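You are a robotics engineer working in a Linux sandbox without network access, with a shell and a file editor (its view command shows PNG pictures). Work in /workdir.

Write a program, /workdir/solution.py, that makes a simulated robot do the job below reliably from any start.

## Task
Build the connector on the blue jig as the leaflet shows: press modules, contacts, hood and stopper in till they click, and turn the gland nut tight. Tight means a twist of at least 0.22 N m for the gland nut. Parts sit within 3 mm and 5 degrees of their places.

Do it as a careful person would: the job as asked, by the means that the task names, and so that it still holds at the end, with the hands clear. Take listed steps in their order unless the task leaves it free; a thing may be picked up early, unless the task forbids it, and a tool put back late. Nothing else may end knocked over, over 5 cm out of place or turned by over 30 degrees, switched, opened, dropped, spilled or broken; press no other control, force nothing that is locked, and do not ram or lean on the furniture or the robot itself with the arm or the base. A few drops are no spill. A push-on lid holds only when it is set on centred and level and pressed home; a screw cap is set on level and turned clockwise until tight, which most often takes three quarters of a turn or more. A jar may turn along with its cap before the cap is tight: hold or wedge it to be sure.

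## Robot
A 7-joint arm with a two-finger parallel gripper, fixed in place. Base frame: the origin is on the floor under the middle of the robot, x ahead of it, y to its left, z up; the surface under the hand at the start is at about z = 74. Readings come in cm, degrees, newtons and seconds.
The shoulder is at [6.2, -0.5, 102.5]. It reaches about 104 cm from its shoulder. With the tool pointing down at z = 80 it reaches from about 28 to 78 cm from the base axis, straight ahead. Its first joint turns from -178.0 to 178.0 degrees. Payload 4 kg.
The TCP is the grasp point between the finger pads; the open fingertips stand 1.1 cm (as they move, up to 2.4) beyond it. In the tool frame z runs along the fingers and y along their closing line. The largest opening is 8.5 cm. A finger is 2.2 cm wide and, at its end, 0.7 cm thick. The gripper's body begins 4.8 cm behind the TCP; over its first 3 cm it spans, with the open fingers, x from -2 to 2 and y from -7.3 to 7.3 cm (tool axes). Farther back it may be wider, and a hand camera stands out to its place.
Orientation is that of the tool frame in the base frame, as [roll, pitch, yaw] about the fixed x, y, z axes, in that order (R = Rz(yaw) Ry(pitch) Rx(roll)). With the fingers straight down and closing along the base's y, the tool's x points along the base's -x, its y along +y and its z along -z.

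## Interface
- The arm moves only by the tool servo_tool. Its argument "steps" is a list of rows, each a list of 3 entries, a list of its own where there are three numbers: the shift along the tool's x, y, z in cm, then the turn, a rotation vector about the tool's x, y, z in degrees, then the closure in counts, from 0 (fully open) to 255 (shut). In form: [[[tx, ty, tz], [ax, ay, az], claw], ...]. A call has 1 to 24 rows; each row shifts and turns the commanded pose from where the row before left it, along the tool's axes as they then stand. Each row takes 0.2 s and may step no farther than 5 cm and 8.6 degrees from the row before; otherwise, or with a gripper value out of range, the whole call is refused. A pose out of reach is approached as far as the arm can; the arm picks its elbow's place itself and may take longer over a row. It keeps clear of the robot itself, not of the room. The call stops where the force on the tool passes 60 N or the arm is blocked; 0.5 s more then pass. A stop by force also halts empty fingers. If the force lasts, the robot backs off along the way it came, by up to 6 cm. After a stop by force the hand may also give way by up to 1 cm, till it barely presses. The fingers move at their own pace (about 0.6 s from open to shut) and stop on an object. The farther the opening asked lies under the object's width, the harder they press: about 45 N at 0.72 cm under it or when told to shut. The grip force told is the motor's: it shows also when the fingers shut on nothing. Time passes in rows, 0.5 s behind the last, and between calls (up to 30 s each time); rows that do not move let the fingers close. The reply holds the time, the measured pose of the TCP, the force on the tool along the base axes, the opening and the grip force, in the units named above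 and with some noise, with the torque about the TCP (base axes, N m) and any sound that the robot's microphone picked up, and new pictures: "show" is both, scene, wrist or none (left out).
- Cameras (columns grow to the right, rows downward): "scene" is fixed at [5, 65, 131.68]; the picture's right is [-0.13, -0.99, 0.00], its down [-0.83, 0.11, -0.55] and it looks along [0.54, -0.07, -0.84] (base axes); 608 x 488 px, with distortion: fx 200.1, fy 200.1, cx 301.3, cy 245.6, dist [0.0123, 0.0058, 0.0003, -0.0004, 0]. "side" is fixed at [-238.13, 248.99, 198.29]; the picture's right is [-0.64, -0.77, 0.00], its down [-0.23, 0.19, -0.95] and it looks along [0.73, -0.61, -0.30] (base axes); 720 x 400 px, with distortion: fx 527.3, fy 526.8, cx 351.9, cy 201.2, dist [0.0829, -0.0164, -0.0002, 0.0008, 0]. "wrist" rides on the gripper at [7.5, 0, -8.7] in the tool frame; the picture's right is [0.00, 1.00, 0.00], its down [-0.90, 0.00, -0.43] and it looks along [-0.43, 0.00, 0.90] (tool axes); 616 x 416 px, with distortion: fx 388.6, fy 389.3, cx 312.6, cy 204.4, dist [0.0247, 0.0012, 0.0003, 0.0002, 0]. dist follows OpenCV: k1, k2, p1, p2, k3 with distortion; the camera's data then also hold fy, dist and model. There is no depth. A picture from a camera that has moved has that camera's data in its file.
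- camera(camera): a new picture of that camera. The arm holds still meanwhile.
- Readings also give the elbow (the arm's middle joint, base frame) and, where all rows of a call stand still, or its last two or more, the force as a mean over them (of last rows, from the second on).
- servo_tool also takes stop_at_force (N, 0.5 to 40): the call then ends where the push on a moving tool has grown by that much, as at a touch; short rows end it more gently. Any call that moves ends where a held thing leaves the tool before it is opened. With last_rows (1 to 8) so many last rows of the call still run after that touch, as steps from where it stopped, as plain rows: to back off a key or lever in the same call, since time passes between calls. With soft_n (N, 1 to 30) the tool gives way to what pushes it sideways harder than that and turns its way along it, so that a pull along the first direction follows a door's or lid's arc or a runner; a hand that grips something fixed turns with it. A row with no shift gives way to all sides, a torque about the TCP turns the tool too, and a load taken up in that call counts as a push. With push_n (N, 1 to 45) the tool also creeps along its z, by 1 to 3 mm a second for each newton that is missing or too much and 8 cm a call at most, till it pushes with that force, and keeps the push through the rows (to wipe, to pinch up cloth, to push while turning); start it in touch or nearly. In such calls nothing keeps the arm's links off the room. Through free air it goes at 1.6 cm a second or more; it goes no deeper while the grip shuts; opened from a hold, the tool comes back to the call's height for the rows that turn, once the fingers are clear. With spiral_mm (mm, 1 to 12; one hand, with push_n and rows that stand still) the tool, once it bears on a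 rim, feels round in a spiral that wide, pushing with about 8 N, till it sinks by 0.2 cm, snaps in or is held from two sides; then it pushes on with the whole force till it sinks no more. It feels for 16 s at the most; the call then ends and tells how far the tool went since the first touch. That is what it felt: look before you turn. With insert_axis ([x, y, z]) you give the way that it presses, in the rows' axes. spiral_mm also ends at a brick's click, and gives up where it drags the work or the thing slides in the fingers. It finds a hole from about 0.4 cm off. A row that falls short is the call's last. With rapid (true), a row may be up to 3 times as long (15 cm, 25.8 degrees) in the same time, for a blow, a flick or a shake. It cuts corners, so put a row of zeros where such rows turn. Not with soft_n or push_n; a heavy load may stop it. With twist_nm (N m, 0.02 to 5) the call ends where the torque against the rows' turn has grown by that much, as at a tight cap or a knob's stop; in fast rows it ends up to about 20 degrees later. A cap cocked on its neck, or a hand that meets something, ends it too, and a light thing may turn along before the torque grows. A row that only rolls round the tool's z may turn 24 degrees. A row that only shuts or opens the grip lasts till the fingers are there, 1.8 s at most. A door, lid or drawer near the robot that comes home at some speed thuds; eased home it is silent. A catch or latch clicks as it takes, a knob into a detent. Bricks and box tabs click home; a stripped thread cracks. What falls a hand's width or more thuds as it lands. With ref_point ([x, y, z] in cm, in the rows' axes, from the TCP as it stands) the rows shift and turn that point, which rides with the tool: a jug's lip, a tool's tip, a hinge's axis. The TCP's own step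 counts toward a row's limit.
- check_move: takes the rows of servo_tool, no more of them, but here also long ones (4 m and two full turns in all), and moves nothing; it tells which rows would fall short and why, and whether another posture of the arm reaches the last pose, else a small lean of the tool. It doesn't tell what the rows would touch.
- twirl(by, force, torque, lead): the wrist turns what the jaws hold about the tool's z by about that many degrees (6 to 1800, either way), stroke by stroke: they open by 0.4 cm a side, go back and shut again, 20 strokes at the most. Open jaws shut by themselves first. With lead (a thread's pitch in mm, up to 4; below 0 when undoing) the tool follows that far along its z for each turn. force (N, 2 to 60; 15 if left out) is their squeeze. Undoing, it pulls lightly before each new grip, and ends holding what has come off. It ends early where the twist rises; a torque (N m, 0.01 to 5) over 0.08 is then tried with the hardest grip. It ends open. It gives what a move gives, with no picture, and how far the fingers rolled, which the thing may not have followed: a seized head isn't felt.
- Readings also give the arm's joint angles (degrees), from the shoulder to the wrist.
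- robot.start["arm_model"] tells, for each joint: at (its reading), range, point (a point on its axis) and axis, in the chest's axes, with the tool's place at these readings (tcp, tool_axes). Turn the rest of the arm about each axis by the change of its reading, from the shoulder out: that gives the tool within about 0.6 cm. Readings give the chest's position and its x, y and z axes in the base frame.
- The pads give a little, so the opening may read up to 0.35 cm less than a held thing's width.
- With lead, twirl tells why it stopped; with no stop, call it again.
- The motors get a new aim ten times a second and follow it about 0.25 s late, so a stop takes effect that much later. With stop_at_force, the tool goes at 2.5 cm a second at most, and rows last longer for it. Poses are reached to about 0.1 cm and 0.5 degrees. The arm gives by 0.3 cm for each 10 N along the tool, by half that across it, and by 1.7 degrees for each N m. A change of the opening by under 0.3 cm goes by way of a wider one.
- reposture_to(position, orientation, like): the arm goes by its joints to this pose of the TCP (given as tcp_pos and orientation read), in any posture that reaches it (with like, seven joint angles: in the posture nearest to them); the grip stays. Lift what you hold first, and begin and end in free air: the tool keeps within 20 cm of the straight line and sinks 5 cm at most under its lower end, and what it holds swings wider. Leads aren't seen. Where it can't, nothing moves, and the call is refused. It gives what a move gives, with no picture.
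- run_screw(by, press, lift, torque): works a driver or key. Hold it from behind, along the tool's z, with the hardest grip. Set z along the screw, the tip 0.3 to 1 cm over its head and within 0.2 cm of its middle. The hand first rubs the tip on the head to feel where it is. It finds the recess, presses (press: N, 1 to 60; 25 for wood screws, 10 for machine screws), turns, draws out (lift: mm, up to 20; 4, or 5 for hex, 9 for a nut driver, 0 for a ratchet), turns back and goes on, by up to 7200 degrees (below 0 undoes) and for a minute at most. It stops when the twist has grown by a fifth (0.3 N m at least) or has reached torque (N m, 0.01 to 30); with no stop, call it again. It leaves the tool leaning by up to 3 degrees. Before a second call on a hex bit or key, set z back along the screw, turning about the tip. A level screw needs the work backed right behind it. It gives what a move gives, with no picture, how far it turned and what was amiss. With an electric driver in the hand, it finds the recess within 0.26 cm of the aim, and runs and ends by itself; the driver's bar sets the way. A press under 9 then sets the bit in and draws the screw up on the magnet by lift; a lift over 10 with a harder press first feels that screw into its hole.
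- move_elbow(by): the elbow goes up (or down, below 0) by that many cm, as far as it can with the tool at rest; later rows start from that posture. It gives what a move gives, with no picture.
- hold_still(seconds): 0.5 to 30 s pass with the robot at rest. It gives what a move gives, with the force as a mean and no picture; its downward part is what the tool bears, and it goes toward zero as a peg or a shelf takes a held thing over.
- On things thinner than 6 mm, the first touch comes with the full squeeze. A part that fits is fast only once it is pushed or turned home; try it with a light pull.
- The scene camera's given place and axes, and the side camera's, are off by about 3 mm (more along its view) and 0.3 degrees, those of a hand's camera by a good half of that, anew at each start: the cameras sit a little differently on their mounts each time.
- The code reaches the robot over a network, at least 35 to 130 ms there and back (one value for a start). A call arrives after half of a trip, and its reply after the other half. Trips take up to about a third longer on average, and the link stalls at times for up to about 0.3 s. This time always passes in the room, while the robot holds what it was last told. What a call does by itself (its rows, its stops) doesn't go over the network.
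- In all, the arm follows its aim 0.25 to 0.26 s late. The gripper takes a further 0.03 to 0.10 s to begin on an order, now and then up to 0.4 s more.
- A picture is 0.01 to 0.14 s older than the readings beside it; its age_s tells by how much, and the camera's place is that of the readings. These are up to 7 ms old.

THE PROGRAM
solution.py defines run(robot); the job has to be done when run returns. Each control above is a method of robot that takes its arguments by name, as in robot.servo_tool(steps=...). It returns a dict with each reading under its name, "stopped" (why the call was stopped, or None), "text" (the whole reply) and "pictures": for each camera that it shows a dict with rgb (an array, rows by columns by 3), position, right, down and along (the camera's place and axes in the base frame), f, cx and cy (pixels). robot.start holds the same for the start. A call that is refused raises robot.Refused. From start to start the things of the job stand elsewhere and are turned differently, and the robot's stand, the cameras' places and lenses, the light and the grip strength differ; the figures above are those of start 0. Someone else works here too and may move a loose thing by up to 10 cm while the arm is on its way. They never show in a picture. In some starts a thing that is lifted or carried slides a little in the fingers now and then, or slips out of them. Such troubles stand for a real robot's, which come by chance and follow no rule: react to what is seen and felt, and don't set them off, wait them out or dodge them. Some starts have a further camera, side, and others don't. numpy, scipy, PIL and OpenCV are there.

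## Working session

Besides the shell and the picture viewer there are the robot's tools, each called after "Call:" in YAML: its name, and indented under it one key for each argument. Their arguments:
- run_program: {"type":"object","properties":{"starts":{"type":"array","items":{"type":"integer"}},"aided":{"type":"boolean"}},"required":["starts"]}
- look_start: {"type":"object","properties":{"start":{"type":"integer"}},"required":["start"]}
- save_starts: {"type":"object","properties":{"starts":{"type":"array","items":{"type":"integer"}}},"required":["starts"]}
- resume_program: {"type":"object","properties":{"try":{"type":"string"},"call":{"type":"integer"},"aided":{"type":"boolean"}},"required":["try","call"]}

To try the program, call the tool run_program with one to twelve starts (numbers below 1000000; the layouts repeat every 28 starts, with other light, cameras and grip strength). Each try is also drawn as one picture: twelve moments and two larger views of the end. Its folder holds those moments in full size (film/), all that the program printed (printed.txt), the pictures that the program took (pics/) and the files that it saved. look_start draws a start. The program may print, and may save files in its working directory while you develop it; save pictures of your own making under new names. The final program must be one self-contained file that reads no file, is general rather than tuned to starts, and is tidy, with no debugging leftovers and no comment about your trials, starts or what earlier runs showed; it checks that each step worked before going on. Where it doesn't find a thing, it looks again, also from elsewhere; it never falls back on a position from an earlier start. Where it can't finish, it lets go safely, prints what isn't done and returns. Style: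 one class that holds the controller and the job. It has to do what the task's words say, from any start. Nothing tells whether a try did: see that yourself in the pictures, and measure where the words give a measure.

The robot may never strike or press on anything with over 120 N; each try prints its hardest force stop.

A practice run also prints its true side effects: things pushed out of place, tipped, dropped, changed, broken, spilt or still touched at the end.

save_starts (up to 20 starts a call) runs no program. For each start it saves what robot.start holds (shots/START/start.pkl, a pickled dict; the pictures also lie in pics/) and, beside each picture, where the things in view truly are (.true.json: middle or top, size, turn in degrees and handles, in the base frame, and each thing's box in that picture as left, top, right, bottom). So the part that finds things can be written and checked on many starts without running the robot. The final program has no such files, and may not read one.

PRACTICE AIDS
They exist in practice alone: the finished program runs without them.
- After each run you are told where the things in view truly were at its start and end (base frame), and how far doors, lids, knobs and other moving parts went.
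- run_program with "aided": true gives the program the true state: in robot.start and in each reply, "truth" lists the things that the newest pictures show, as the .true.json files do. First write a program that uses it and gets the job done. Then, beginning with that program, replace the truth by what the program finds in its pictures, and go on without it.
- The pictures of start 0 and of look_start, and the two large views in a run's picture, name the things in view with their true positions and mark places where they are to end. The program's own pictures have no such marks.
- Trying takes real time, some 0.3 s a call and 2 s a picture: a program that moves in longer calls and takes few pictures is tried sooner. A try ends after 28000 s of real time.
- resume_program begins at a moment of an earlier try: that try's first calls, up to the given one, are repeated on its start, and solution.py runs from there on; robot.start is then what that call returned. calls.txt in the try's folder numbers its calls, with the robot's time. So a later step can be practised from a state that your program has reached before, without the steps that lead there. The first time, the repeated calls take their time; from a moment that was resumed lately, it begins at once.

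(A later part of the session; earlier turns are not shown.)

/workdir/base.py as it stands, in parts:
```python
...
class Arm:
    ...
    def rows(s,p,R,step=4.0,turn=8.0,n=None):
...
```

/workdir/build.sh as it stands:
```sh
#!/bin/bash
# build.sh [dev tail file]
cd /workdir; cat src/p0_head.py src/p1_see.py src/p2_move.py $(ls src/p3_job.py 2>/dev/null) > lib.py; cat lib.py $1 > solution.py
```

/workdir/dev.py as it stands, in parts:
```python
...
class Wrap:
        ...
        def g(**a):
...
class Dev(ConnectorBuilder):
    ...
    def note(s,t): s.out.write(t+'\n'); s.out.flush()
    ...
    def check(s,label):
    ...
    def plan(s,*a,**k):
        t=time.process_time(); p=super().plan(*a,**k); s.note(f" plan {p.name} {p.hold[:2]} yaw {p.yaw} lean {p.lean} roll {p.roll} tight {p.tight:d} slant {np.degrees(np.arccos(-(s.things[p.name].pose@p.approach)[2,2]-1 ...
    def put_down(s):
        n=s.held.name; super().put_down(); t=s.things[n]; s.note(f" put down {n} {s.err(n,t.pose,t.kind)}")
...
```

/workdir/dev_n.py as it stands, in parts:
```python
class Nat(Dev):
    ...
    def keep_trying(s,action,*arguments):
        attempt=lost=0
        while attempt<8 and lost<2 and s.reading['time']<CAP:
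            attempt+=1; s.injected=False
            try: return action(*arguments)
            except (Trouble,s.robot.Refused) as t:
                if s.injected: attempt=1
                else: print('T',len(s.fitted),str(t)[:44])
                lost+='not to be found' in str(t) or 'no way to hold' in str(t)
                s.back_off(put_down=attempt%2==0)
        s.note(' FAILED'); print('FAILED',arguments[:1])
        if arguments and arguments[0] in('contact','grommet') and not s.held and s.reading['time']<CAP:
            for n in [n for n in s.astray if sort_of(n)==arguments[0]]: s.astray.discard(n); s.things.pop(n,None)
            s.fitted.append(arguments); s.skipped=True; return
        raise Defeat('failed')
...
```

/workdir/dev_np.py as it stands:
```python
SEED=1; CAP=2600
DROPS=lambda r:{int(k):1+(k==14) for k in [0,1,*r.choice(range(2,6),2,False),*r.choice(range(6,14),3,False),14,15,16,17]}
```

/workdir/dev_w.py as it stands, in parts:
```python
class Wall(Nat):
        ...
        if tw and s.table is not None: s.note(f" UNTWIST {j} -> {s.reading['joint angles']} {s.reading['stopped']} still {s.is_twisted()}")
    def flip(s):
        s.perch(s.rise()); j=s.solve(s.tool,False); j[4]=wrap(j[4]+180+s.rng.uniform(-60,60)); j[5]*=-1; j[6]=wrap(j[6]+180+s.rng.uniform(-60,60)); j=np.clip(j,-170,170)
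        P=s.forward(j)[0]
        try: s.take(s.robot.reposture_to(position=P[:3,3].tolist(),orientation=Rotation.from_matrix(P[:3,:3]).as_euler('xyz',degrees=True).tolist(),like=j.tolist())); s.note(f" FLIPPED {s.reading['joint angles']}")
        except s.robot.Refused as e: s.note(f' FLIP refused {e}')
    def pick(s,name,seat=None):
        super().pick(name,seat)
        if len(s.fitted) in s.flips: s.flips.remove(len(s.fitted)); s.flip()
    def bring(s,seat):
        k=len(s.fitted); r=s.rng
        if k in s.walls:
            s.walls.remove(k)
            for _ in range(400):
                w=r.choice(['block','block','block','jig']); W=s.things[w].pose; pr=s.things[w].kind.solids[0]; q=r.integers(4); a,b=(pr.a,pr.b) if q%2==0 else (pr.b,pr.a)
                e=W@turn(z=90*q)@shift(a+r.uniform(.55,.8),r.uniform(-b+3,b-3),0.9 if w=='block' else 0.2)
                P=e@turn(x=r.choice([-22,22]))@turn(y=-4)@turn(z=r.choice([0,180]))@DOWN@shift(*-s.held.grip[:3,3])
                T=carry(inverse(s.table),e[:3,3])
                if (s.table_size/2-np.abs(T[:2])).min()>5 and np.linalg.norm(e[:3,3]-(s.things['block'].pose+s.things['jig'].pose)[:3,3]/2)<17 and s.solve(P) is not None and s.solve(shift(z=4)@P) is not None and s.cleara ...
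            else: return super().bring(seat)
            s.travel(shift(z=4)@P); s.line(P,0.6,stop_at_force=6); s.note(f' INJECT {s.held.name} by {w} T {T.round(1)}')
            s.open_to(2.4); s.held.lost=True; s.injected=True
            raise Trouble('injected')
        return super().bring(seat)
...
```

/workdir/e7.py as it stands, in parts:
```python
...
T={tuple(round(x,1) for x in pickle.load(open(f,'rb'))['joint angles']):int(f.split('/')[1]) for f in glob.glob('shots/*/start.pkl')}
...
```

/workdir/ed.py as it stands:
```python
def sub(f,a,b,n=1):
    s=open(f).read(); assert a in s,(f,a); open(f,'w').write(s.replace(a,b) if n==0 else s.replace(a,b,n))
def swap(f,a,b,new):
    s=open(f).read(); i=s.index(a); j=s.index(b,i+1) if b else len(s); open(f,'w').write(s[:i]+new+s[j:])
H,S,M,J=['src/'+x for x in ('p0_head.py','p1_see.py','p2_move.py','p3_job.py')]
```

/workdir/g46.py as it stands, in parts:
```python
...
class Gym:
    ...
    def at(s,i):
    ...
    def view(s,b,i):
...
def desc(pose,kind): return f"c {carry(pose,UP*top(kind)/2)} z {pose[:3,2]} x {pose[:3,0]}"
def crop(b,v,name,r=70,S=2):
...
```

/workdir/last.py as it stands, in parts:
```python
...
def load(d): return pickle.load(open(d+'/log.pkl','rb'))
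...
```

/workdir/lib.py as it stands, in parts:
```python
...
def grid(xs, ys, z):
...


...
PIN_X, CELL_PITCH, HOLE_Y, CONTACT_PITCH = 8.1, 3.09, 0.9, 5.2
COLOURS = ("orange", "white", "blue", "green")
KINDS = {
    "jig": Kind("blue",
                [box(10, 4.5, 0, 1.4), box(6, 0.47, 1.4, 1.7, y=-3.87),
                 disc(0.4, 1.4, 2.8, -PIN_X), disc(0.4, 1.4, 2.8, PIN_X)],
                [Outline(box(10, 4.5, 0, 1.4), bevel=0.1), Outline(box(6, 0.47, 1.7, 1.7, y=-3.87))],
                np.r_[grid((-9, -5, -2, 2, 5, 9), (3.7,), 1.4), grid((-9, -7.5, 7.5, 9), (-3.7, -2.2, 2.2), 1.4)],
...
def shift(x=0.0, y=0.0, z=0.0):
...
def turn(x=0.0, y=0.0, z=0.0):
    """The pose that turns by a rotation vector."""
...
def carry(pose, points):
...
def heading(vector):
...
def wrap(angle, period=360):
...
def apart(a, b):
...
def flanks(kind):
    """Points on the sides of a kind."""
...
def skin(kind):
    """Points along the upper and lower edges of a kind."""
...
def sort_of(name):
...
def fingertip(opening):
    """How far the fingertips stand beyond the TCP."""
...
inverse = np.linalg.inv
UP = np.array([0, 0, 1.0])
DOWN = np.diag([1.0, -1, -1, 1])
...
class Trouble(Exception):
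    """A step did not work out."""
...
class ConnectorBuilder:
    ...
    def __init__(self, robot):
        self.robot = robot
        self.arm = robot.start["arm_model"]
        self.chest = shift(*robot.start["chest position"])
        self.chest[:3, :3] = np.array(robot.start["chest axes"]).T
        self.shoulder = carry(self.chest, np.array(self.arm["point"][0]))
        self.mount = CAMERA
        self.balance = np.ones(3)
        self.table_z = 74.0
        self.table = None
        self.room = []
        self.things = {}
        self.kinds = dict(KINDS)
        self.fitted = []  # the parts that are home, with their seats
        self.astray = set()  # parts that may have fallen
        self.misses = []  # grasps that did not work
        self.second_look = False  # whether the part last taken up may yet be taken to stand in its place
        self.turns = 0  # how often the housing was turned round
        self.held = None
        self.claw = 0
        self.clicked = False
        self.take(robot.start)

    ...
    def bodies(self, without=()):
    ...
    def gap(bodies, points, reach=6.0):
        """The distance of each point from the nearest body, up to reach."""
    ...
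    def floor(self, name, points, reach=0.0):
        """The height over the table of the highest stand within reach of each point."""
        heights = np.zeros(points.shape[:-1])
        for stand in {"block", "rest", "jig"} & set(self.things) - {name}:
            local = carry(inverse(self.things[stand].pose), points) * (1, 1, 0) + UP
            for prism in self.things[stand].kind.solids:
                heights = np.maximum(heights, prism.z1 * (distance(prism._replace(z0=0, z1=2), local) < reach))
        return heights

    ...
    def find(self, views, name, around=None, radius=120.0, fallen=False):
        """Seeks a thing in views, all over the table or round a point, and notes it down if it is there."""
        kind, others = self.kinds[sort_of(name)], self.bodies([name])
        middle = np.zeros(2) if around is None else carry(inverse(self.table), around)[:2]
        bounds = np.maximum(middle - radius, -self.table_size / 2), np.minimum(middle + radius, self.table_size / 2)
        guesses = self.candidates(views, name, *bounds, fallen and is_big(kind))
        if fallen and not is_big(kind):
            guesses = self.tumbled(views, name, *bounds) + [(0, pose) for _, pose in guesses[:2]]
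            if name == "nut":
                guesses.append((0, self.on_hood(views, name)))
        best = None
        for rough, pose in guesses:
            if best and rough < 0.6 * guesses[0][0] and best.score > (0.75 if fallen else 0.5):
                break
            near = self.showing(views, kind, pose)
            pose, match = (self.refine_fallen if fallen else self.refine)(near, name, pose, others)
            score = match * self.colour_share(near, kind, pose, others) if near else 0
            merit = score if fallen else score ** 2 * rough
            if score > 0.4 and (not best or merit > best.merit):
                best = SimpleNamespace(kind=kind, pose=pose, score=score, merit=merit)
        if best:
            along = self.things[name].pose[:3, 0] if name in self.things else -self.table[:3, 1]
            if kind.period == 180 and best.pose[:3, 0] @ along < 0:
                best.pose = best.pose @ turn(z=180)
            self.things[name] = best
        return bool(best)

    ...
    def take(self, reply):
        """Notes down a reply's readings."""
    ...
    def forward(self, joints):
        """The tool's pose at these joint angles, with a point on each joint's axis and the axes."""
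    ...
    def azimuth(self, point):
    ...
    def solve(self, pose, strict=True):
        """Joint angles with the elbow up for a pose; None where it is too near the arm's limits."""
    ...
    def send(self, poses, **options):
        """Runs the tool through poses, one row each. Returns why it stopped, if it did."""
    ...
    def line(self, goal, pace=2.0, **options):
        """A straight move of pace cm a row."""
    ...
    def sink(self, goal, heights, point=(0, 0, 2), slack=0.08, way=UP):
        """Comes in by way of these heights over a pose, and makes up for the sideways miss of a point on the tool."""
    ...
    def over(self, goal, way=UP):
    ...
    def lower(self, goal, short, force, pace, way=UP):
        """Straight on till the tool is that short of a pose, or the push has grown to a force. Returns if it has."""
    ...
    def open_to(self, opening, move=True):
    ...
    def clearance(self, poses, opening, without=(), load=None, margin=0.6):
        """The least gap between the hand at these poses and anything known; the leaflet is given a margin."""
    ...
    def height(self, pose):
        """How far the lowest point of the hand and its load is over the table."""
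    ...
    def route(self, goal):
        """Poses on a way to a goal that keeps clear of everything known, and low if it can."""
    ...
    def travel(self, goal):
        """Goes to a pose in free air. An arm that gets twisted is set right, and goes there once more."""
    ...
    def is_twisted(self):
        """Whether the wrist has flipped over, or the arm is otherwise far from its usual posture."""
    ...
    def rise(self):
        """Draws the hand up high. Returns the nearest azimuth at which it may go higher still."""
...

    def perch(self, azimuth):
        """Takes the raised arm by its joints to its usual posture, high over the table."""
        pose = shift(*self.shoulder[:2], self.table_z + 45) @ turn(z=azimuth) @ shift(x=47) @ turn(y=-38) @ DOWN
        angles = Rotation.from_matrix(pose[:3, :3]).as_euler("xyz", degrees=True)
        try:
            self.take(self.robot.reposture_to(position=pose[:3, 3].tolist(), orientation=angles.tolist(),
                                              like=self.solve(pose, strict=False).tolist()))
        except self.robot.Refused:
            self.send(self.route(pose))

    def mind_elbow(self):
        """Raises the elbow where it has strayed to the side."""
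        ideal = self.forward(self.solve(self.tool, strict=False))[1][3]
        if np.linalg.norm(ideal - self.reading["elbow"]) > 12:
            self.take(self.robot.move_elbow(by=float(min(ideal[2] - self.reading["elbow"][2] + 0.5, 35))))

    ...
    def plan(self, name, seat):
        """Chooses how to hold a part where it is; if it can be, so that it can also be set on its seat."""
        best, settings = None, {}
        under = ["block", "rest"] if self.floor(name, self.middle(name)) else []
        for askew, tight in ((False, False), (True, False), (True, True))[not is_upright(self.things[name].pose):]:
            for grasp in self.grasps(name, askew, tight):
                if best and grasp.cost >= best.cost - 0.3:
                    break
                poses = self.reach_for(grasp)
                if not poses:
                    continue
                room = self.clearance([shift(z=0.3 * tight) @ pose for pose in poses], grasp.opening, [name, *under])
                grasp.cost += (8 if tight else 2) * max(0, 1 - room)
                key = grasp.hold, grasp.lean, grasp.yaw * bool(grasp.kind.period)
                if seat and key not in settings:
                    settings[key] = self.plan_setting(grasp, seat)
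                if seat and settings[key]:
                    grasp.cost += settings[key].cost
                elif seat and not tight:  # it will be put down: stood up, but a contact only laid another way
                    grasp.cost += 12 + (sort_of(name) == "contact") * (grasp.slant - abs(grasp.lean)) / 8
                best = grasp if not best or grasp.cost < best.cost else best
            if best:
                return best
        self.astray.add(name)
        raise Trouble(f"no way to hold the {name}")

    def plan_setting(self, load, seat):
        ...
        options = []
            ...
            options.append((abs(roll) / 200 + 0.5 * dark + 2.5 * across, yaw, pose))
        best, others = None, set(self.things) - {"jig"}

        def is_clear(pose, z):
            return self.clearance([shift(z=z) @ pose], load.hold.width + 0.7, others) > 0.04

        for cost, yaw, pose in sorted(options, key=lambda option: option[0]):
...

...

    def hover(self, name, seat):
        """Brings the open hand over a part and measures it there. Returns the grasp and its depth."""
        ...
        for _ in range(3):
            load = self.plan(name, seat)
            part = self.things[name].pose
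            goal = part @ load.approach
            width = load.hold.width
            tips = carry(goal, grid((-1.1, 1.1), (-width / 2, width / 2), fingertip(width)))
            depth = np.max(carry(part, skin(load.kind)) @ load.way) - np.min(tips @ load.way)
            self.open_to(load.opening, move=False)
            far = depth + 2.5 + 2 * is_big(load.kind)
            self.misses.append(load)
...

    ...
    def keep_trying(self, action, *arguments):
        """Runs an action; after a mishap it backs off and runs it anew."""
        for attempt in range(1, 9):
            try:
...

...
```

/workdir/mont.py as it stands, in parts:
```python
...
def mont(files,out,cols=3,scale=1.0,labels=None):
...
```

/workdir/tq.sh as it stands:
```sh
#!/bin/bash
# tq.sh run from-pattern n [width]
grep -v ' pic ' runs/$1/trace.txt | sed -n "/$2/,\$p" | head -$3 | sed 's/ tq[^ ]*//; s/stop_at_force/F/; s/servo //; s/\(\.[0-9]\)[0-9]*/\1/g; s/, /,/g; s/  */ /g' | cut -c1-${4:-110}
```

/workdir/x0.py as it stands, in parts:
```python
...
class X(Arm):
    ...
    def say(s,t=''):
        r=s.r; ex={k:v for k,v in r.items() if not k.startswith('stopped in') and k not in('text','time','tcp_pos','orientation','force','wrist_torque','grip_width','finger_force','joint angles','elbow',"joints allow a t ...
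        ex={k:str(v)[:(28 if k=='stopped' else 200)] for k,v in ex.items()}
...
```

```bash
cd /workdir && ./tq.sh 047_start7 'contact 4 does not go in' 24 135; python mont.py tmp/a.png 3 0.6 $(ls runs/047_start7/pics/*_wrist.png | awk -F/ '{n=$4+0; if(n>=360&&n<=392)print}' | head -6)
```

```text
 TROUBLE the contact 4 does not go in
 #369 6 p[41.6,1.2,89.0] f[0.9,-0.9,-4.5] w0.9 j3 -9.7 j7 -14.2 pop 
== CK contact call 369 t=790.1 cpu=82
 #370 3 p[41.0,1.5,90.2] f[-0.1,0.0,0.1] w1.0 j3 -10.0 j7 -14.1 
 hold m0.1 s0.8 [ 0.0 0.0 0.0 -0.8 0.1 1.2] moved [0.0 0.0 0.1] 0.2 [39.0 2.0 87.8 ] err [ 0.0 -0.0 -0. ] yaw 0.0 tilt 1.8/5
 track jig False m0.1 s0.2 [ 0.0 -0.1 0. 0. 0. 0.0] [41.1 6.4 75.3] err [-0.0 0.1 -0.0] yaw -0.2 tilt 0.0/0
 #372 4 p[43.2,9.4,90.5] f[-1.0,0.6,0.3] w1.0 j3 -11.1 j7 -22.1 
 track jig False m0.1 s0.1 [ 0.0 -0.1 0. 0. 0. -1.0] [41.1 6.4 75.3] err [-0.0 0.1 -0.0] yaw -0.2 tilt 0.0/0
 #374 9 p[38.8,-6.0,91.0] f[-0.8,-0.4,-0.8] w1.0 j3 -7.3 j7 -6.4 
 track jig False m0.3 s0.1 [-0.0 0.0 0. 0. 0. -0.4] [41.1 6.4 75.3] err [-0.0 0.1 -0.0] yaw -0.2 tilt 0.0/0
 #376 20 p[35.5,8.8,90.8] f[0.4,0.3,0.1] w1.0 j3 3.5 j7 -130.1 
 #378 23 p[42.7,3.2,91.8] f[0.3,-0.7,-0.4] w1.0 j3 -24.7 j7 78.8 
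 find jig False 
 #380 10 p[34.8,-5.6,92.1] f[0.2,0.1,-0.3] w1.0 j3 -26.1 j7 124.8 
 #382 14 p[48.4,7.7,95.7] f[-0.4,0.6,0.2] w1.0 j3 -7.6 j7 -3.2 
 #384 14 p[30.6,15.3,92.2] f[0.0,0.4,-0.4] w1.0 j3 1.7 j7 -133.8 
 find jig False 
 #386 6 p[30.7,15.3,109.7] f[0.2,0.0,-0.2] w1.0 j3 -0.3 j7 -105.8 
 #387 repos 0 p[45.8,24.8,118.9] f[-0.7,0.0,0.3] w1.0 j3 4.3 j7 -0.4 
 #389 repos 0 p[31.6,39.3,118.9] f[-0.1,-0.2,0.2] w1.0 j3 -1.7 j7 0.3 
 #391 repos 0 p[52.6,5.5,118.9] f[-0.1,-0.5,-0.9] w0.9 j3 0.8 j7 -0.1 thud,thud 
 #393 repos 0 p[50.6,-14.6,118.9] f[0.6,-0.1,-0.4] w0.9 j3 4.8 j7 -0.4 
 #395 repos 0 p[40.2,-32.1,118.9] f[0.0,0.0,-0.1] w0.9 j3 2.0 j7 -0.2 
 find jig False 
```

View /workdir/tmp/a.png

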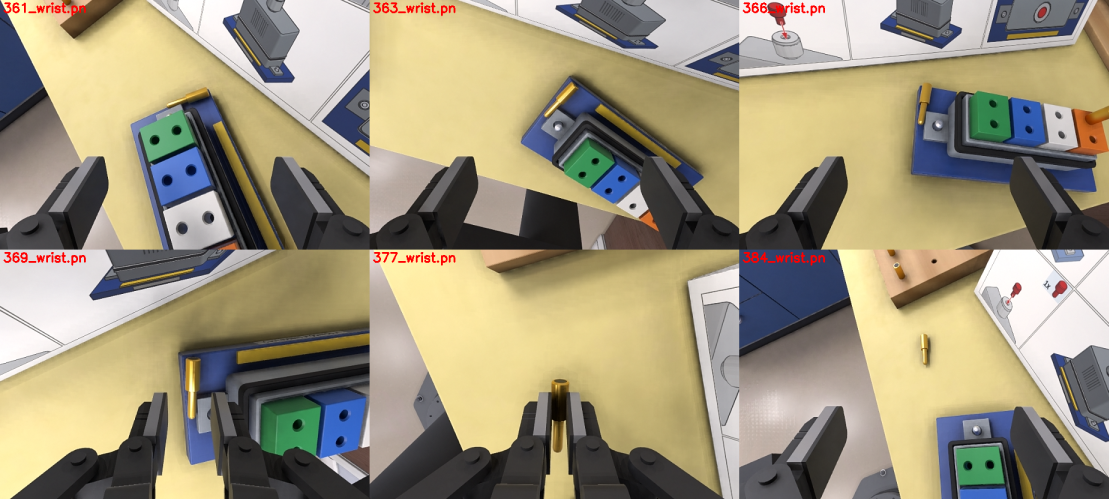

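```bash
cd /workdir && cat > ts.sh <<'E'
#!/bin/bash
# short story
grep 'INJECT\|TROUBLE\| plan \|put down\|inserted\|pressed\|FAILED\| pic ' runs/$1/trace.txt | sed -n "/$2/,\$p" | grep -v 'injected\|lean 0 roll 0 tight 0' | awk '/ pic /{p=$2;next} /INJECT/{printf "\n%s %s %s %s %s:",$1,$2,$3,$4,$5;next} / plan /{s=$0; sub(/.*\(/,"(",s); sub(/ cost.*/,"",s); sub(/yaw [0-9]* /,"",s); gsub(/lean /,"l",s); gsub(/roll /,"r",s); gsub(/tight /,"t",s); gsub(/slant /,"s",s); sub(/, [^)]*\)/,")",s); printf " %s",s;next} /put down/{printf " down";next} /inserted/{printf " in%s",$3;next} /pressed/{printf " pr%s%s",$3,substr($5,1,1);next} /FAILED/{printf " FAILED";next} {s=$0; sub(/ TROUBLE (the )?/,"",s); printf " [%s]!%s",p,substr(s,1,24)}'; echo
E
chmod +x ts.sh; for n in 2 14 22; do echo -n == $n; ./ts.sh 047_start$n 'INJECT'; done
```

```text
== 2
INJECT contact 6 by jig: (1.0) l135 r0 t0 s47 down (1.0) l-45 r0 t0 s45 in0.22 pr0.09T
INJECT contact 3 by jig: [54]!no way to hold the conta [68]!no way to hold the conta FAILED
INJECT contact 2 by jig: (1.0) l-81 r0 t0 s9 [76]!fingers touched somethin (0.54) l-90 r0 t1 s0 [83]!fingers touched somethin (1.0) l126 r-18 t0 s34 [90]!fingers touched somethin (1.0) l90 r0 t0 s0 [97]!fingers touched somethin (1.0) l-81 r0 t0 s5 [104]!fingers touched somethin (1.0) l90 r0 t0 s0 [111]!fingers touched somethin (1.0) l90 r0 t0 s0 [118]!fingers touched somethin FAILED
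INJECT contact 7 by jig: [125]!no way to hold the conta [131]!no way to hold the conta FAILED
INJECT contact 11 by jig: (1.0) l90 r0 t1 s0 down (1.0) l-45 r0 t0 s45 [147]!contact 11 has left the  (1.0) l-45 r0 t0 s45 [154]!stopped on the way: stop (1.0) l45 r0 t0 s45 in0.29 pr0.07T
INJECT contact 10 by jig: (1.0) l45 r0 t0 s45 in0.83 pr0.10T [171]!None
== 14
INJECT contact 6 by jig: [50]!contact 6 is not to be f [66]!contact 6 is not to be f FAILED
INJECT contact 10 by jig: (0.54) l-90 r0 t1 s0 down (1.0) l-90 r0 t0 s0 down (1.0) l-45 r0 t0 s45 in0.37 pr0.05T
INJECT contact 2 by jig: (0.54) l-99 r0 t1 s9 down (1.0) l-99 r10 t0 s6 down (1.0) l-45 r0 t0 s45 in0.48 pr0.07T
INJECT contact 3 by jig: (1.0) l-90 r0 t1 s0 down (1.0) l-36 r0 t0 s53 in0.17 pr0.06T
INJECT contact 7 by jig: (0.54) l99 r0 t1 s9 down (1.0) l-45 r0 t0 s45 in0.42 pr0.06T
INJECT contact 11 by jig: (0.54) l-72 r0 t1 s12 down (1.0) l-45 r0 t0 s45 in0.26 pr0.06T [173]!None
== 22
INJECT contact 5 by jig: (1.0) l45 r0 t0 s45 [38]!stopped on the way: stop (1.0) l-90 r0 t0 s0 down (1.0) l-45 r0 t0 s45 in0.23 pr0.05T
INJECT contact 0 by jig: (0.54) l108 r0 t1 s23 down (1.0) l-45 r0 t0 s45 in0.32 pr0.06T
INJECT contact 4 by jig: (1.0) l45 r0 t0 s43 in0.31 pr0.07F pr-1.24F [90]!contact 4 is not home (0.54) l90 r0 t1 s0 down (1.0) l-54 r0 t0 s36 in0.16
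INJECT contact 1 by jig: [114]!no way to hold the conta [120]!no way to hold the conta FAILED
INJECT contact 2 by jig: [127]!no way to hold the conta [133]!no way to hold the conta FAILED
INJECT contact 6 by jig: (1.0) l36 r0 t0 s50 in0.99 pr-1.12F pr-1.10F [142]!contact 6 is not home [149]!no way to hold the conta [155]!no way to hold the conta FAILED [155]!None
```

```bash
cd /workdir && cat > t89.py <<'E'
from g46 import *
ims=[]; lab=[]; G={}
for a in sys.argv[1:]:
    run,i,*n=a.split(':'); i=int(i); g=G.setdefault(run,None) or Gym(run); G[run]=g
    b=g.at(min(i+1,len(g.L)-1)); b0=g.at(i)
    names=n or [x for x in b0.astray if x in b0.things]
    if not n and names and names[0] not in b.things: b=b0
    v=g.view(b,i); ims.append(crop(b,v,(names or ['jig'])[0],125,1.12)); lab.append(a[4:])
mont(ims,'tmp/a.png',4,1,lab)
E
python t89.py 047_start2:{52,54,75,124} 047_start22:{90:jig,93,113,126,141,142:jig,147,149}
```

```text
(no output)
```

View /workdir/tmp/a.png

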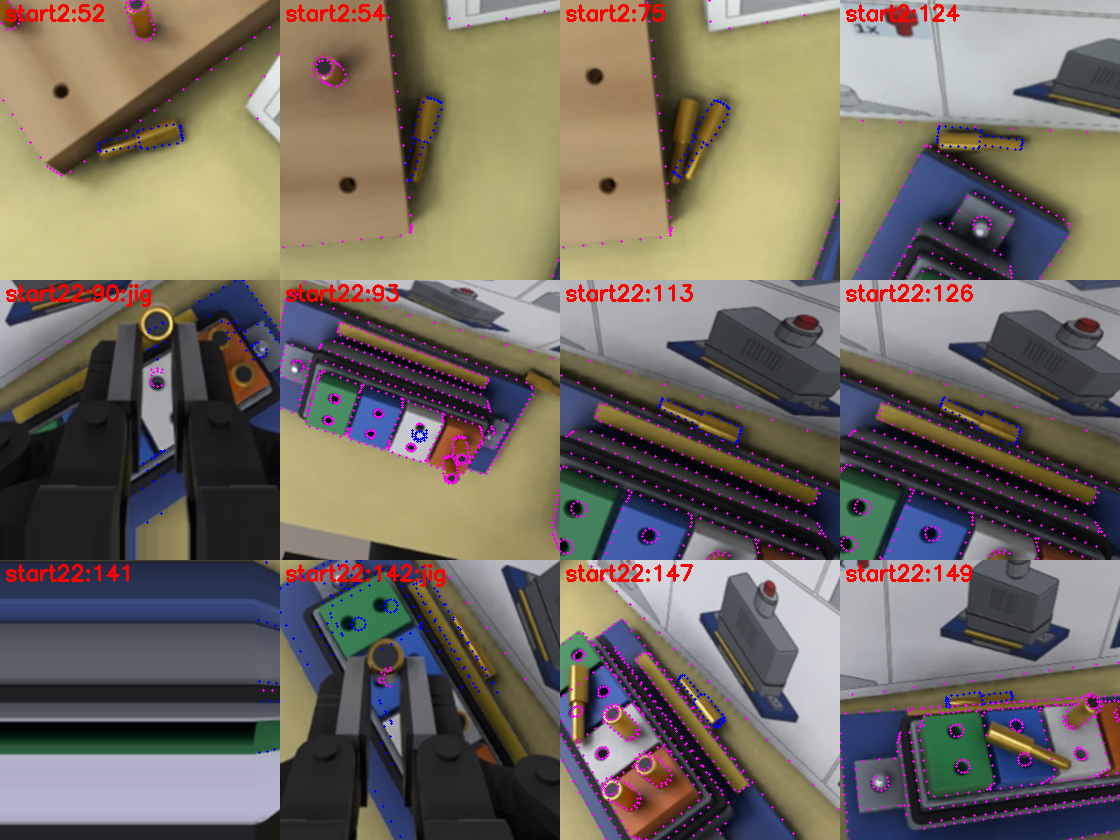

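```bash
cd /workdir && for p in 90 142; do sed -n "/ pic $p /,\$p" runs/047_start22/trace.txt | grep -v ' pic ' | head -19 | sed 's/ tq[^ ]*//; s/stop_at_force/F/; s/servo //; s/, /,/g; s/  */ /g; s/ j3.*j7 [^ ]*//; s/stopped in//' | cut -c1-150; echo; done
```

```text
 hold m0.93 s0.25 [-0.02 -0.01 -0.04 1.41 0.15 0.95] moved [-0.01 -0.12 -0.04] 0.2 [46.69 12.27 87.63] err [-0.71 0.57 -0.17] yaw 0.0 tilt 1.3/21
 track jig True m0.78 s0.08 [-0.16 0.05 0. 0. 0. 0.98] [45.62 13.88 75.37] err [-0.08 -0.02 -0.03] yaw 0.7 tilt 0.0/0
 #411 8 {'F': 8} p[44.72,13.4,86.03] f[0.3,0.3,-0.5] w0.95 
 #412 2 {'F': 8} p[44.92,13.38,85.49] f[0.2,-0.7,0.3] w0.95 
 #413 11 {'F': 8} p[44.96,13.46,83.15] f[1.5,0.2,1.7] w0.95 
 #414 1 p[44.91,13.45,83.11] f[0.8,-1.4,0.3] w1.75 
 inserted left 0.31 clicked False
 #415 3 p[44.83,13.36,86.61] f[-0.7,0.4,-0.7] w1.75 
 #416 1 p[44.84,13.37,86.6] f[-0.1,0.0,-0.1] w0.02 
 #417 7 {'F': 8} p[46.53,12.33,86.4] f[-0.9,0.7,-0.1] w0.02 
 #418 13 {'F': 22} p[46.82,12.51,85.2] f[-1.0,0.5,0.1] w0.02  row 13: TOUCH 
 #419 2 p[46.84,12.49,87.18] f[-0.2,-0.1,0.0] w0.02 
 pressed left 0.07 clicked False
 #420 1 p[46.83,12.59,86.41] f[0.6,0.5,-0.4] w0.02 
 #421 1 p[46.84,12.57,86.44] f[-0.1,0.2,0.8] w0.02 
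 #422 2 {'F': 8} p[46.44,12.12,86.15] f[0.9,-0.3,0.1] w0.02 
 #423 1 p[46.4,12.31,86.15] f[1.0,1.0,0.0] w0.02 
 #424 12 {'F': 35} p[46.37,12.33,83.89] f[0.1,1.0,-0.1] w0.02 
 #425 2 p[46.39,12.26,85.94] f[0.5,0.1,-0.7] w0.02 

 hold m0.91 s0.20 [-0.01 0.02 -0.02 -0.04 0.66 0.7 ] moved [ 0.03 0.01 -0.01] 0.7 [45.17 15.54 87.31] err [0.07 0.04 0.01] yaw 0.0 tilt 0.7/4
 track jig True m0.76 s0.21 [-0.01 0.13 0. 0. 0. -0.22] [45.69 13.9 75.37] err [-0.01 -0. -0.03] yaw 0.2 tilt 0.0/0
 #632 7 {'F': 8} p[43.72,14.01,86.4] f[-0.6,0.2,0.5] w0.95 
 #633 2 {'F': 8} p[43.89,13.79,85.62] f[0.4,-0.8,0.9] w0.95 
 #634 1 p[43.84,13.86,85.68] f[-0.2,0.4,-0.3] w0.95 
 #635 11 {'F': 8} p[43.78,13.97,85.16] f[0.1,0.8,1.4] w0.95  row 5: TOUCH 
 #636 9 {'F': 8} p[43.79,13.94,85.14] f[-0.1,1.0,-0.4] w0.95  row 3: TOUCH 
 #637 8 {'push_n': 8,'insert_axis': [-0.58,-0.0,0.81],'spiral_mm': 4} p[44.16,13.67,84.44] f[0.1,-0.1,2.1] w0.98  row 8: it sank and bears again,or is
 #638 6 {'F': 8} p[44.2,13.75,84.29] f[0.0,-0.4,1.2] w0.98  row 5: TOUCH 
 #639 5 {'F': 8} p[44.22,13.7,83.89] f[0.6,0.5,-0.2] w0.94  row 5: TOUCH 
 #640 1 p[44.13,13.61,83.93] f[-0.2,-0.1,-0.5] w1.78 
 inserted left 0.99 clicked False
 #641 3 p[44.3,13.66,87.37] f[-0.1,-0.4,0.7] w1.78 
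 #642 1 p[44.29,13.67,87.35] f[-0.2,0.2,0.1] w0.0 
 #643 6 {'F': 8} p[45.25,15.3,87.04] f[-1.5,0.0,-0.5] w0.0 
 #644 16 {'F': 22} p[45.14,15.3,84.01] f[0.2,-0.3,-0.3] w0.0 
 #645 2 p[45.16,15.4,85.92] f[0.2,-0.3,1.1] w0.0 
 pressed left -1.12 clicked False
 #646 1 p[45.16,15.35,86.35] f[0.6,0.3,-0.7] w0.0 
```

```bash
cd /workdir && grep -c UNTWIST runs/047_*/trace.txt | tr '\n' ' '; echo; f(){ sed 's/ f\[[^]]*\] tq[^ ]*//; s/stop_at_force/F/; s/servo //; s/\.[0-9]*//g; s/, /,/g; s/  */ /g' | cut -c1-100; }; grep -v ' pic \| find ' runs/047_start14/trace.txt | grep -m2 -B9 -A2 UNTWIST | f; echo; grep -v ' pic \| find ' runs/047_start2/trace.txt | grep -m2 -B9 -A1 UNTWIST | f
```

```text
runs/047_start14/trace.txt:1 runs/047_start2/trace.txt:8 runs/047_start22/trace.txt:0 runs/047_start7/trace.txt:2 
 #141 1 {'F': 8} p[36,3,84] w0 j3 5 j7 57 
 #142 17 {'F': 22} p[36,3,82] w0 j3 4 j7 57 stopped in row 16: TOUCH snap 
 #143 2 p[36,3,85] w0 j3 4 j7 56 
 pressed left 0 clicked True
== CK contact call 143 t=269 cpu=19
 #144 19 p[32,31,91] w8 j3 86 j7 -25 
 #145 move_ 0 {'by': 9} p[32,31,91] w8 j3 86 j7 -24 
 #146 7 p[32,31,109] w8 j3 122 j7 -30 
 #147 repos 0 p[36,35,118] w8 j3 1 j7 0 
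 UNTWIST [140,41,122,110,-35,59,-30] -> [50,-4,1,96,-0,50,0] None still False
 #148 16 p[32,31,91] w8 j3 0 j7 -145 
 #150 24 p[42,31,92] w8 j3 -45 j7 43 

 #116 4 {'F': 8} p[34,58,84] w4 j3 -14 j7 54 
 #117 9 {'F': 6} p[34,58,81] w4 j3 -14 j7 53 
 #118 1 p[34,58,81] w3 j3 -14 j7 53 
 #119 3 p[34,58,84] w3 j3 -14 j7 54 
 #120 9 p[34,58,99] w3 j3 -74 j7 65 
 #122 17 p[26,42,118] w3 j3 -112 j7 -39 
 FLIP refused it found no way there; nothing moved
 #124 1 p[26,42,118] w3 j3 -112 j7 -39 
 #126 3 p[26,42,119] w3 j3 -112 j7 -39 
 UNTWIST [-13,27,-112,95,48,64,-39] -> [-13,27,-112,95,48,65,-39] None still True
 #127 12 p[32,33,87] w3 j3 -64 j7 -63 
--
 #370 move_ 0 {'by': 4} p[34,33,90] w8 j3 -2 j7 121 
 #372 16 p[31,51,94] w8 j3 22 j7 8 
 #374 14 p[20,41,93] w8 j3 11 j7 24 
 #376 23 p[33,34,88] w8 j3 -3 j7 127 
 #378 21 p[29,47,86] w8 j3 25 j7 13 
 #380 17 p[22,40,84] w8 j3 60 j7 -39 
 #381 move_ 0 {'by': 5} p[22,40,84] w8 j3 59 j7 -37 
 #382 9 p[22,40,110] w8 j3 123 j7 -102 
 #384 8 p[23,43,118] w8 j3 129 j7 -125 
 UNTWIST [150,45,123,109,132,-63,-102] -> [135,41,129,98,115,-86,-125] None still True
 #385 16 p[22,40,84] w8 j3 100 j7 -71 
```

```bash
cd /workdir && cat > t90.py <<'E'
from g46 import *
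import re
for run in ('047_start2','047_start7','047_start14'):
    g=Gym(run); b=g.at(30)
    for l in open(f'runs/{run}/trace.txt'):
        if 'UNTWIST' in l:
            q=np.array(eval(re.search(r'\[.*?\]',l)[0])); az=min(b.azimuth(b.forward(q)[0][:3,3]),84)
            pose = shift(*b.shoulder[:2], b.table_z + 45) @ turn(z=az) @ shift(x=47) @ turn(y=-38) @ DOWN
            P=[b.forward(x)[0] for x in np.linspace(q,b.solve(pose,False),25)]; T=np.array([p[:3,3] for p in P])
            print(q.round(),'clear %.1f low %.0f'%(b.clearance(P,8.5),min(b.height(p) for p in P)),'dev %.0f'%np.linalg.norm(T[:,None]-np.linspace(T[0],T[-1],20),axis=2).min(1).max(),'az',min(map(b.azimuth,T)).round(),max(map(b.azimuth,T)).round())
E
python t90.py; for n in 0 3 5 8 12; do grep -m1 'repos' runs/046_start$n/trace.txt | cut -c1-14; done | tr '\n' ' '
```

```text
[ -13.   27. -112.   96.   48.   64.  -40.] clear 3.9 low 33 dev 10 az 64.0 67.0
[ 151.   46.  123.  110.  132.  -64. -103.] clear 3.9 low 32 dev 23 az 53.0 68.0
[ 150.   47.  124.  110.  130.  -65. -100.] clear 3.9 low 32 dev 23 az 53.0 68.0
[ 100.   83.  120.   91.   92. -117. -175.] clear -2.2 low 16 dev 35 az 43.0 64.0
[ 150.   46.  123.  110.  132.  -64. -102.] clear 3.9 low 32 dev 23 az 52.0 67.0
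[ 150.   46.  124.  110.  131.  -64. -101.] clear 3.9 low 32 dev 23 az 53.0 68.0
[  75.    5.   -4.  107. -132.  -58.  130.] clear 3.9 low 33 dev 22 az 54.0 67.0
[  86.    4.    8.  108. -132.  -57.  130.] clear 3.9 low 33 dev 22 az 54.0 67.0
[ -29.   -0.  -12.  112.  132.  -62. -125.] clear 3.9 low 33 dev 22 az -2.0 13.0
[ -12.    6.  -22.  106.  135.  -56. -133.] clear 3.9 low 33 dev 22 az 20.0 33.0
[140.  42. 122. 110. -35.  60. -31.] clear 3.9 low 24 dev 11 az 45.0 50.0
  #2 repos 0     #2 repos 0     #5 repos 0     #2 repos 0     #2 repos 0   
```

```bash
cd /workdir && cat > e.py <<'E'
exec(open('ed.py').read())
swap(M,'    def perch(','    def mind_elbow','''    def swing(self, postures):
        """Goes through postures by the joints. Returns whether the arm could."""
        for joints in postures:
            pose = self.forward(joints)[0]
            angles = Rotation.from_matrix(pose[:3, :3]).as_euler("xyz", degrees=True)
            try:
                self.take(self.robot.reposture_to(position=pose[:3, 3].tolist(), orientation=angles.tolist(),
                                                  like=joints.tolist()))
            except self.robot.Refused:
                return False
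        return True

    def perch(self, azimuth):
        """Takes the raised arm to its usual posture, high over the table: in one swing, in several, or by rows."""
        pose = shift(*self.shoulder[:2], self.table_z + 45) @ turn(z=azimuth) @ shift(x=47) @ turn(y=-38) @ DOWN
        way = np.linspace(self.reading["joint angles"], self.solve(pose, strict=False), 21)
        if not self.swing(way[-1:]):
            room = self.clearance([self.forward(joints)[0] for joints in way], 8.5, load=self.held)
            if not ("leaflet" in self.things and room > 3 and self.swing(way[4::4])):
                self.send(self.route(pose))

''')
# contacts: nothing may lie in the slot between the pads
sub(J,'''            return self.clearance([shift(z=z) @ pose], load.hold.width + 0.7, others) > 0.04
''','''            return all(self.clearance([shift(z=z) @ pose], opening, others) > 0.04 for opening in openings)
''')
sub(J,'''        best, others = None, set(self.things) - {"jig"}
''','''        best, others = None, set(self.things) - {"jig"}
        openings = [load.hold.width + 0.7]
        if sort_of(load.name) == "contact":
            openings.append(0)  # its neighbour must not get between the pads
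''')
sub(J,'''            if best:
                return best
        self.astray.add(name)
        raise Trouble(f"no way to hold the {name}")
''','''            if best:
                break
        return best
''')
sub(J,'''        """Chooses how to hold a part where it is; if it can be, so that it can also be set on its seat."""''',
'''        """Chooses how to hold a part where it is, best so that it can also be set on its seat. None if no way fits."""''')
sub(J,'''            load = self.plan(name, seat)
            part =''','''            load = self.plan(name, seat)
            if not load:
                self.astray.add(name)
                if name in self.cornered:
                    self.shove(name)
                self.cornered.add(name)
                raise Trouble(f"no way to hold the {name}")
            part =''')
sub(J,'''    def hover(self''','''    def shoves(self, name):
        """Ways to push a part toward more room, the best first, as the shut hand's first pose and the push."""
        thing, others = self.things[name], self.bodies([name])
        points = carry(thing.pose, np.r_[skin(thing.kind), flanks(thing.kind)])
        edges = [heading(self.things[stand].pose[:3, 0]) for stand in set(self.things) & set(STANDS + ("leaflet",))]
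        pushes = []
        for bearing, far in product(np.add.outer(edges, range(0, 360, 30)).ravel(), (2.5, 5, 8, 12)):
            push = far * turn(z=bearing)[:3, 0]
            swept = points + np.linspace(0, 1, 9)[:, None, None] * push
            gaps = self.gap(others, swept).min(1)
            inside = np.all(np.abs(carry(inverse(self.table), swept[-1])[:, :2]) < self.table_size / 2 - 5)
            if inside and gaps.min() > min(gaps[0], 0) - 0.2:
                pushes.append((far / 10 - min(gaps[-1], 2), bearing, push))
        for _, bearing, push in sorted(pushes, key=lambda option: option[0])[:60]:
            frame = shift(*points.mean(0)[:2], points[:, 2].min()) @ turn(z=bearing)
            rear = frame @ shift(*min(carry(inverse(frame), points), key=lambda point: point[0]) * (1, 0.7, 0))
            for tilt, aside, yaw in product((0, 15, -15, 30, -30), (0, 0.5, -0.5, 1, -1), range(0, 360, 90)):
                pose = rear @ shift(-1.6, aside) @ turn(x=tilt) @ turn(z=yaw) @ DOWN @ shift(z=-fingertip(0))
                tips = carry(pose, grid((-1.1, 1.1), (-0.7, 0.7), fingertip(0)))
                yield shift(z=max(frame[2, 3], self.table_z) + 0.25 - tips[:, 2].min()) @ pose, push

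    def shove(self, name):
        """Gently pushes a part that cannot be taken where it lies."""
        for start, push in self.shoves(name):
            poses = [shift(*t * push + z * UP) @ start for t in np.linspace(0, 1, 9) for z in (0, 1.5, 5)]
            if (self.clearance(poses, 0, [name], margin=0.1) > 0.1
                    and all(self.solve(poses[k]) is not None for k in (0, 2, -1))):
                self.open_to(0)
                self.travel(poses[2])
                self.sink(start, (3,))
                if not self.lower(start, 0, 5, 0.35) or self.over(start) < 0.3:
                    self.line(shift(*push) @ self.tool, 0.25, stop_at_force=5)
                    self.things[name].pose = shift(*(self.tool - start)[:2, 3]) @ self.things[name].pose
                return

    def hover(self''')
sub(H,'COLOURS = (','STANDS = ("block", "rest", "jig")\nCOLOURS = (')
sub(S,'{"block", "rest", "jig"} & set(self.things) - {name}','set(STANDS) & set(self.things) - {name}')
sub(H,'''        self.misses = []''','''        self.cornered = set()  # parts for which no grasp was found
        self.misses = []''')
sub(J,'for attempt in range(1, 9):','for attempt in range(1, 13):')
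sub('dev.py','p=super().plan(*a,**k); s.note(f" plan','p=super().plan(*a,**k); p and s.note(f" plan')
sub('dev.py','    def put_down(s):','''    def shove(s,name):
        t=time.process_time(); a=s.things[name].pose; super().shove(name); s.note(f" TROUBLE shoved {apart(a,s.things[name].pose):.1f} cpu{time.process_time()-t:.0f}")
    def swing(s,Q):
        j=s.reading['joint angles']; tw=s.is_twisted(); r=super().swing(Q)
        if tw or not r: s.note(f" UNTWIST {np.round(j).astype(int).tolist()} hops {len(Q)} {r} held {bool(s.held)} {s.reading['stopped']}")
        return r
    def put_down(s):''')
sub('dev_n.py',"while attempt<8 and","while attempt<12 and")
sub('dev_n.py',"lost+='not to be found' in str(t) or 'no way to hold' in str(t)","lost+=('not to be found' in str(t))+0.34*('no way to hold' in str(t))")
sub('dev_n.py',"else: print('T',len(s.fitted),str(t)[:44])","")
E
python e.py; cat src/p[0-3]*.py > lib.py
cat > t91.py <<'E'
from g46 import *
for run,name,i in (('046_start14','contact 10',114),('047_start2','contact 3',55),('047_start2','contact 7',126),('047_start22','contact 1',115)):
    b=Gym(run).at(i); t=time.time(); print(run,b.plan(name,None) is not None,end=' ')
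    for k,(start,push) in enumerate(b.shoves(name)):
        poses = [shift(*t * push + z * UP) @ start for t in np.linspace(0, 1, 9) for z in (0, 1.5, 5)]
        if b.clearance(poses, 0, [name], margin=0.1) > 0.1 and all(b.solve(poses[k]) is not None for k in (0, 2, -1)):
            P=inverse(b.things[name].pose); print(k,'push',push,'in part',P[:3,:3]@push,'tip',carry(P@start,UP*fingertip(0)),'tilt',start[:3,2],end=''); break
    print(' %.0fs'%(time.time()-t))
E
python t91.py
```

```text
046_start14 False 3018 push [8.   0.09 0.  ] in part [0.8  2.   7.71] tip [-0.28 -1.7  -1.27] tilt [ 0.  0. -1.] 26s
047_start2 False 2405 push [-4.72 -6.46  0.  ] in part [-0.   -5.   -6.25] tip [0.15 1.34 5.78] tilt [ 0.  0. -1.] 28s
047_start2 False 1804 push [-1.64  1.89  0.  ] in part [-0.18 -0.19  2.49] tip [ 0.56  0.82 -1.53] tilt [ 0.  0. -1.] 17s
047_start22 False  26s
```

```bash
cd /workdir && cat > t92.py <<'E'
from g46 import *
b=Gym('047_start22').at(115); name='contact 1'; J=inverse(b.things['jig'].pose); t=b.things[name]
print(desc(J@t.pose,t.kind), 'leaflet gap',b.gap(b.bodies(set(b.things)-{'leaflet'}),carry(t.pose,skin(t.kind))).min())
best={}
for start,push in b.shoves(name):
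    k=tuple((J[:3,:3]@push).round()[:2]); c=b.clearance([start,shift(z=1.5)@start],0,[name],margin=0.1)
    if c>best.get(k,(-9,))[0]: best[k]=(round(c,2),round(b.clearance([shift(*t*push)@start for t in np.linspace(0,1,9)],0,[name],margin=0.1),2))
print(sorted(best.items(),key=lambda x:-x[1][0])[:10],len(best))
E
python t92.py
```

```text
c [ 1.11 -5.16  0.52] z [-1.    0.04  0.  ] x [-0.  0. -1.] leaflet gap 0.8604915448674092
[((2.0, 0.0), (-0.06, -0.21)), ((3.0, 0.0), (-0.16, -0.16)), ((5.0, 0.0), (-0.16, -0.27)), ((8.0, 0.0), (-0.16, -0.48)), ((12.0, 0.0), (-0.16, -0.75)), ((-2.0, -0.0), (-0.36, -0.36)), ((-5.0, -0.0), (-0.36, -0.36)), ((-8.0, -1.0), (-0.36, -0.36)), ((-12.0, -1.0), (-0.36, -0.36)), ((-3.0, 0.0), (-0.44, -0.44))] 17
```

```bash
cd /workdir && cat > e.py <<'E'
exec(open('ed.py').read())
swap('dev_w.py','    def perch(','    def pick(','''    def flip(s):
        s.perch(min(s.rise(),60)); j=s.solve(s.tool,False); j[4]=wrap(j[4]+180+s.rng.uniform(-40,40)); j[5]*=-1; j[6]=wrap(j[6]+180+s.rng.uniform(-60,60)); j=np.clip(j,-165,165)
        s.note(f" FLIP {s.swing(np.linspace(s.reading['joint angles'],j,6)[1:])} {s.reading['joint angles']}")
''')
sub('dev_w.py',"0.9 if w=='block'","1.45 if w=='block'")
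sub('dev_w.py',"""        super().pick(name,seat)
        if len(s.fitted) in s.flips: s.flips.remove(len(s.fitted)); s.flip()""","""        if len(s.fitted)==2 in s.flips: s.flips.remove(2); s.flip()
        super().pick(name,seat)
        if len(s.fitted) in s.flips: s.flips.remove(len(s.fitted)); s.flip()""")
sub('dev_w.py',"['block','block','block','jig']","['block']*6+['jig']")
sub('dev_n.py',"s.astray.discard(n); s.things.pop(n,None)","""
                s.astray.discard(n); t=s.things.pop(n,None); KINDS['junk']=KINDS[arguments[0]]
                if t: s.things[f'junk {len(s.fitted)}']=t""")
E
python e.py; ./build.sh "dev.py dev_np.py dev_n.py dev_w.py"; python -c "import solution"
```

```text
(no output)
```

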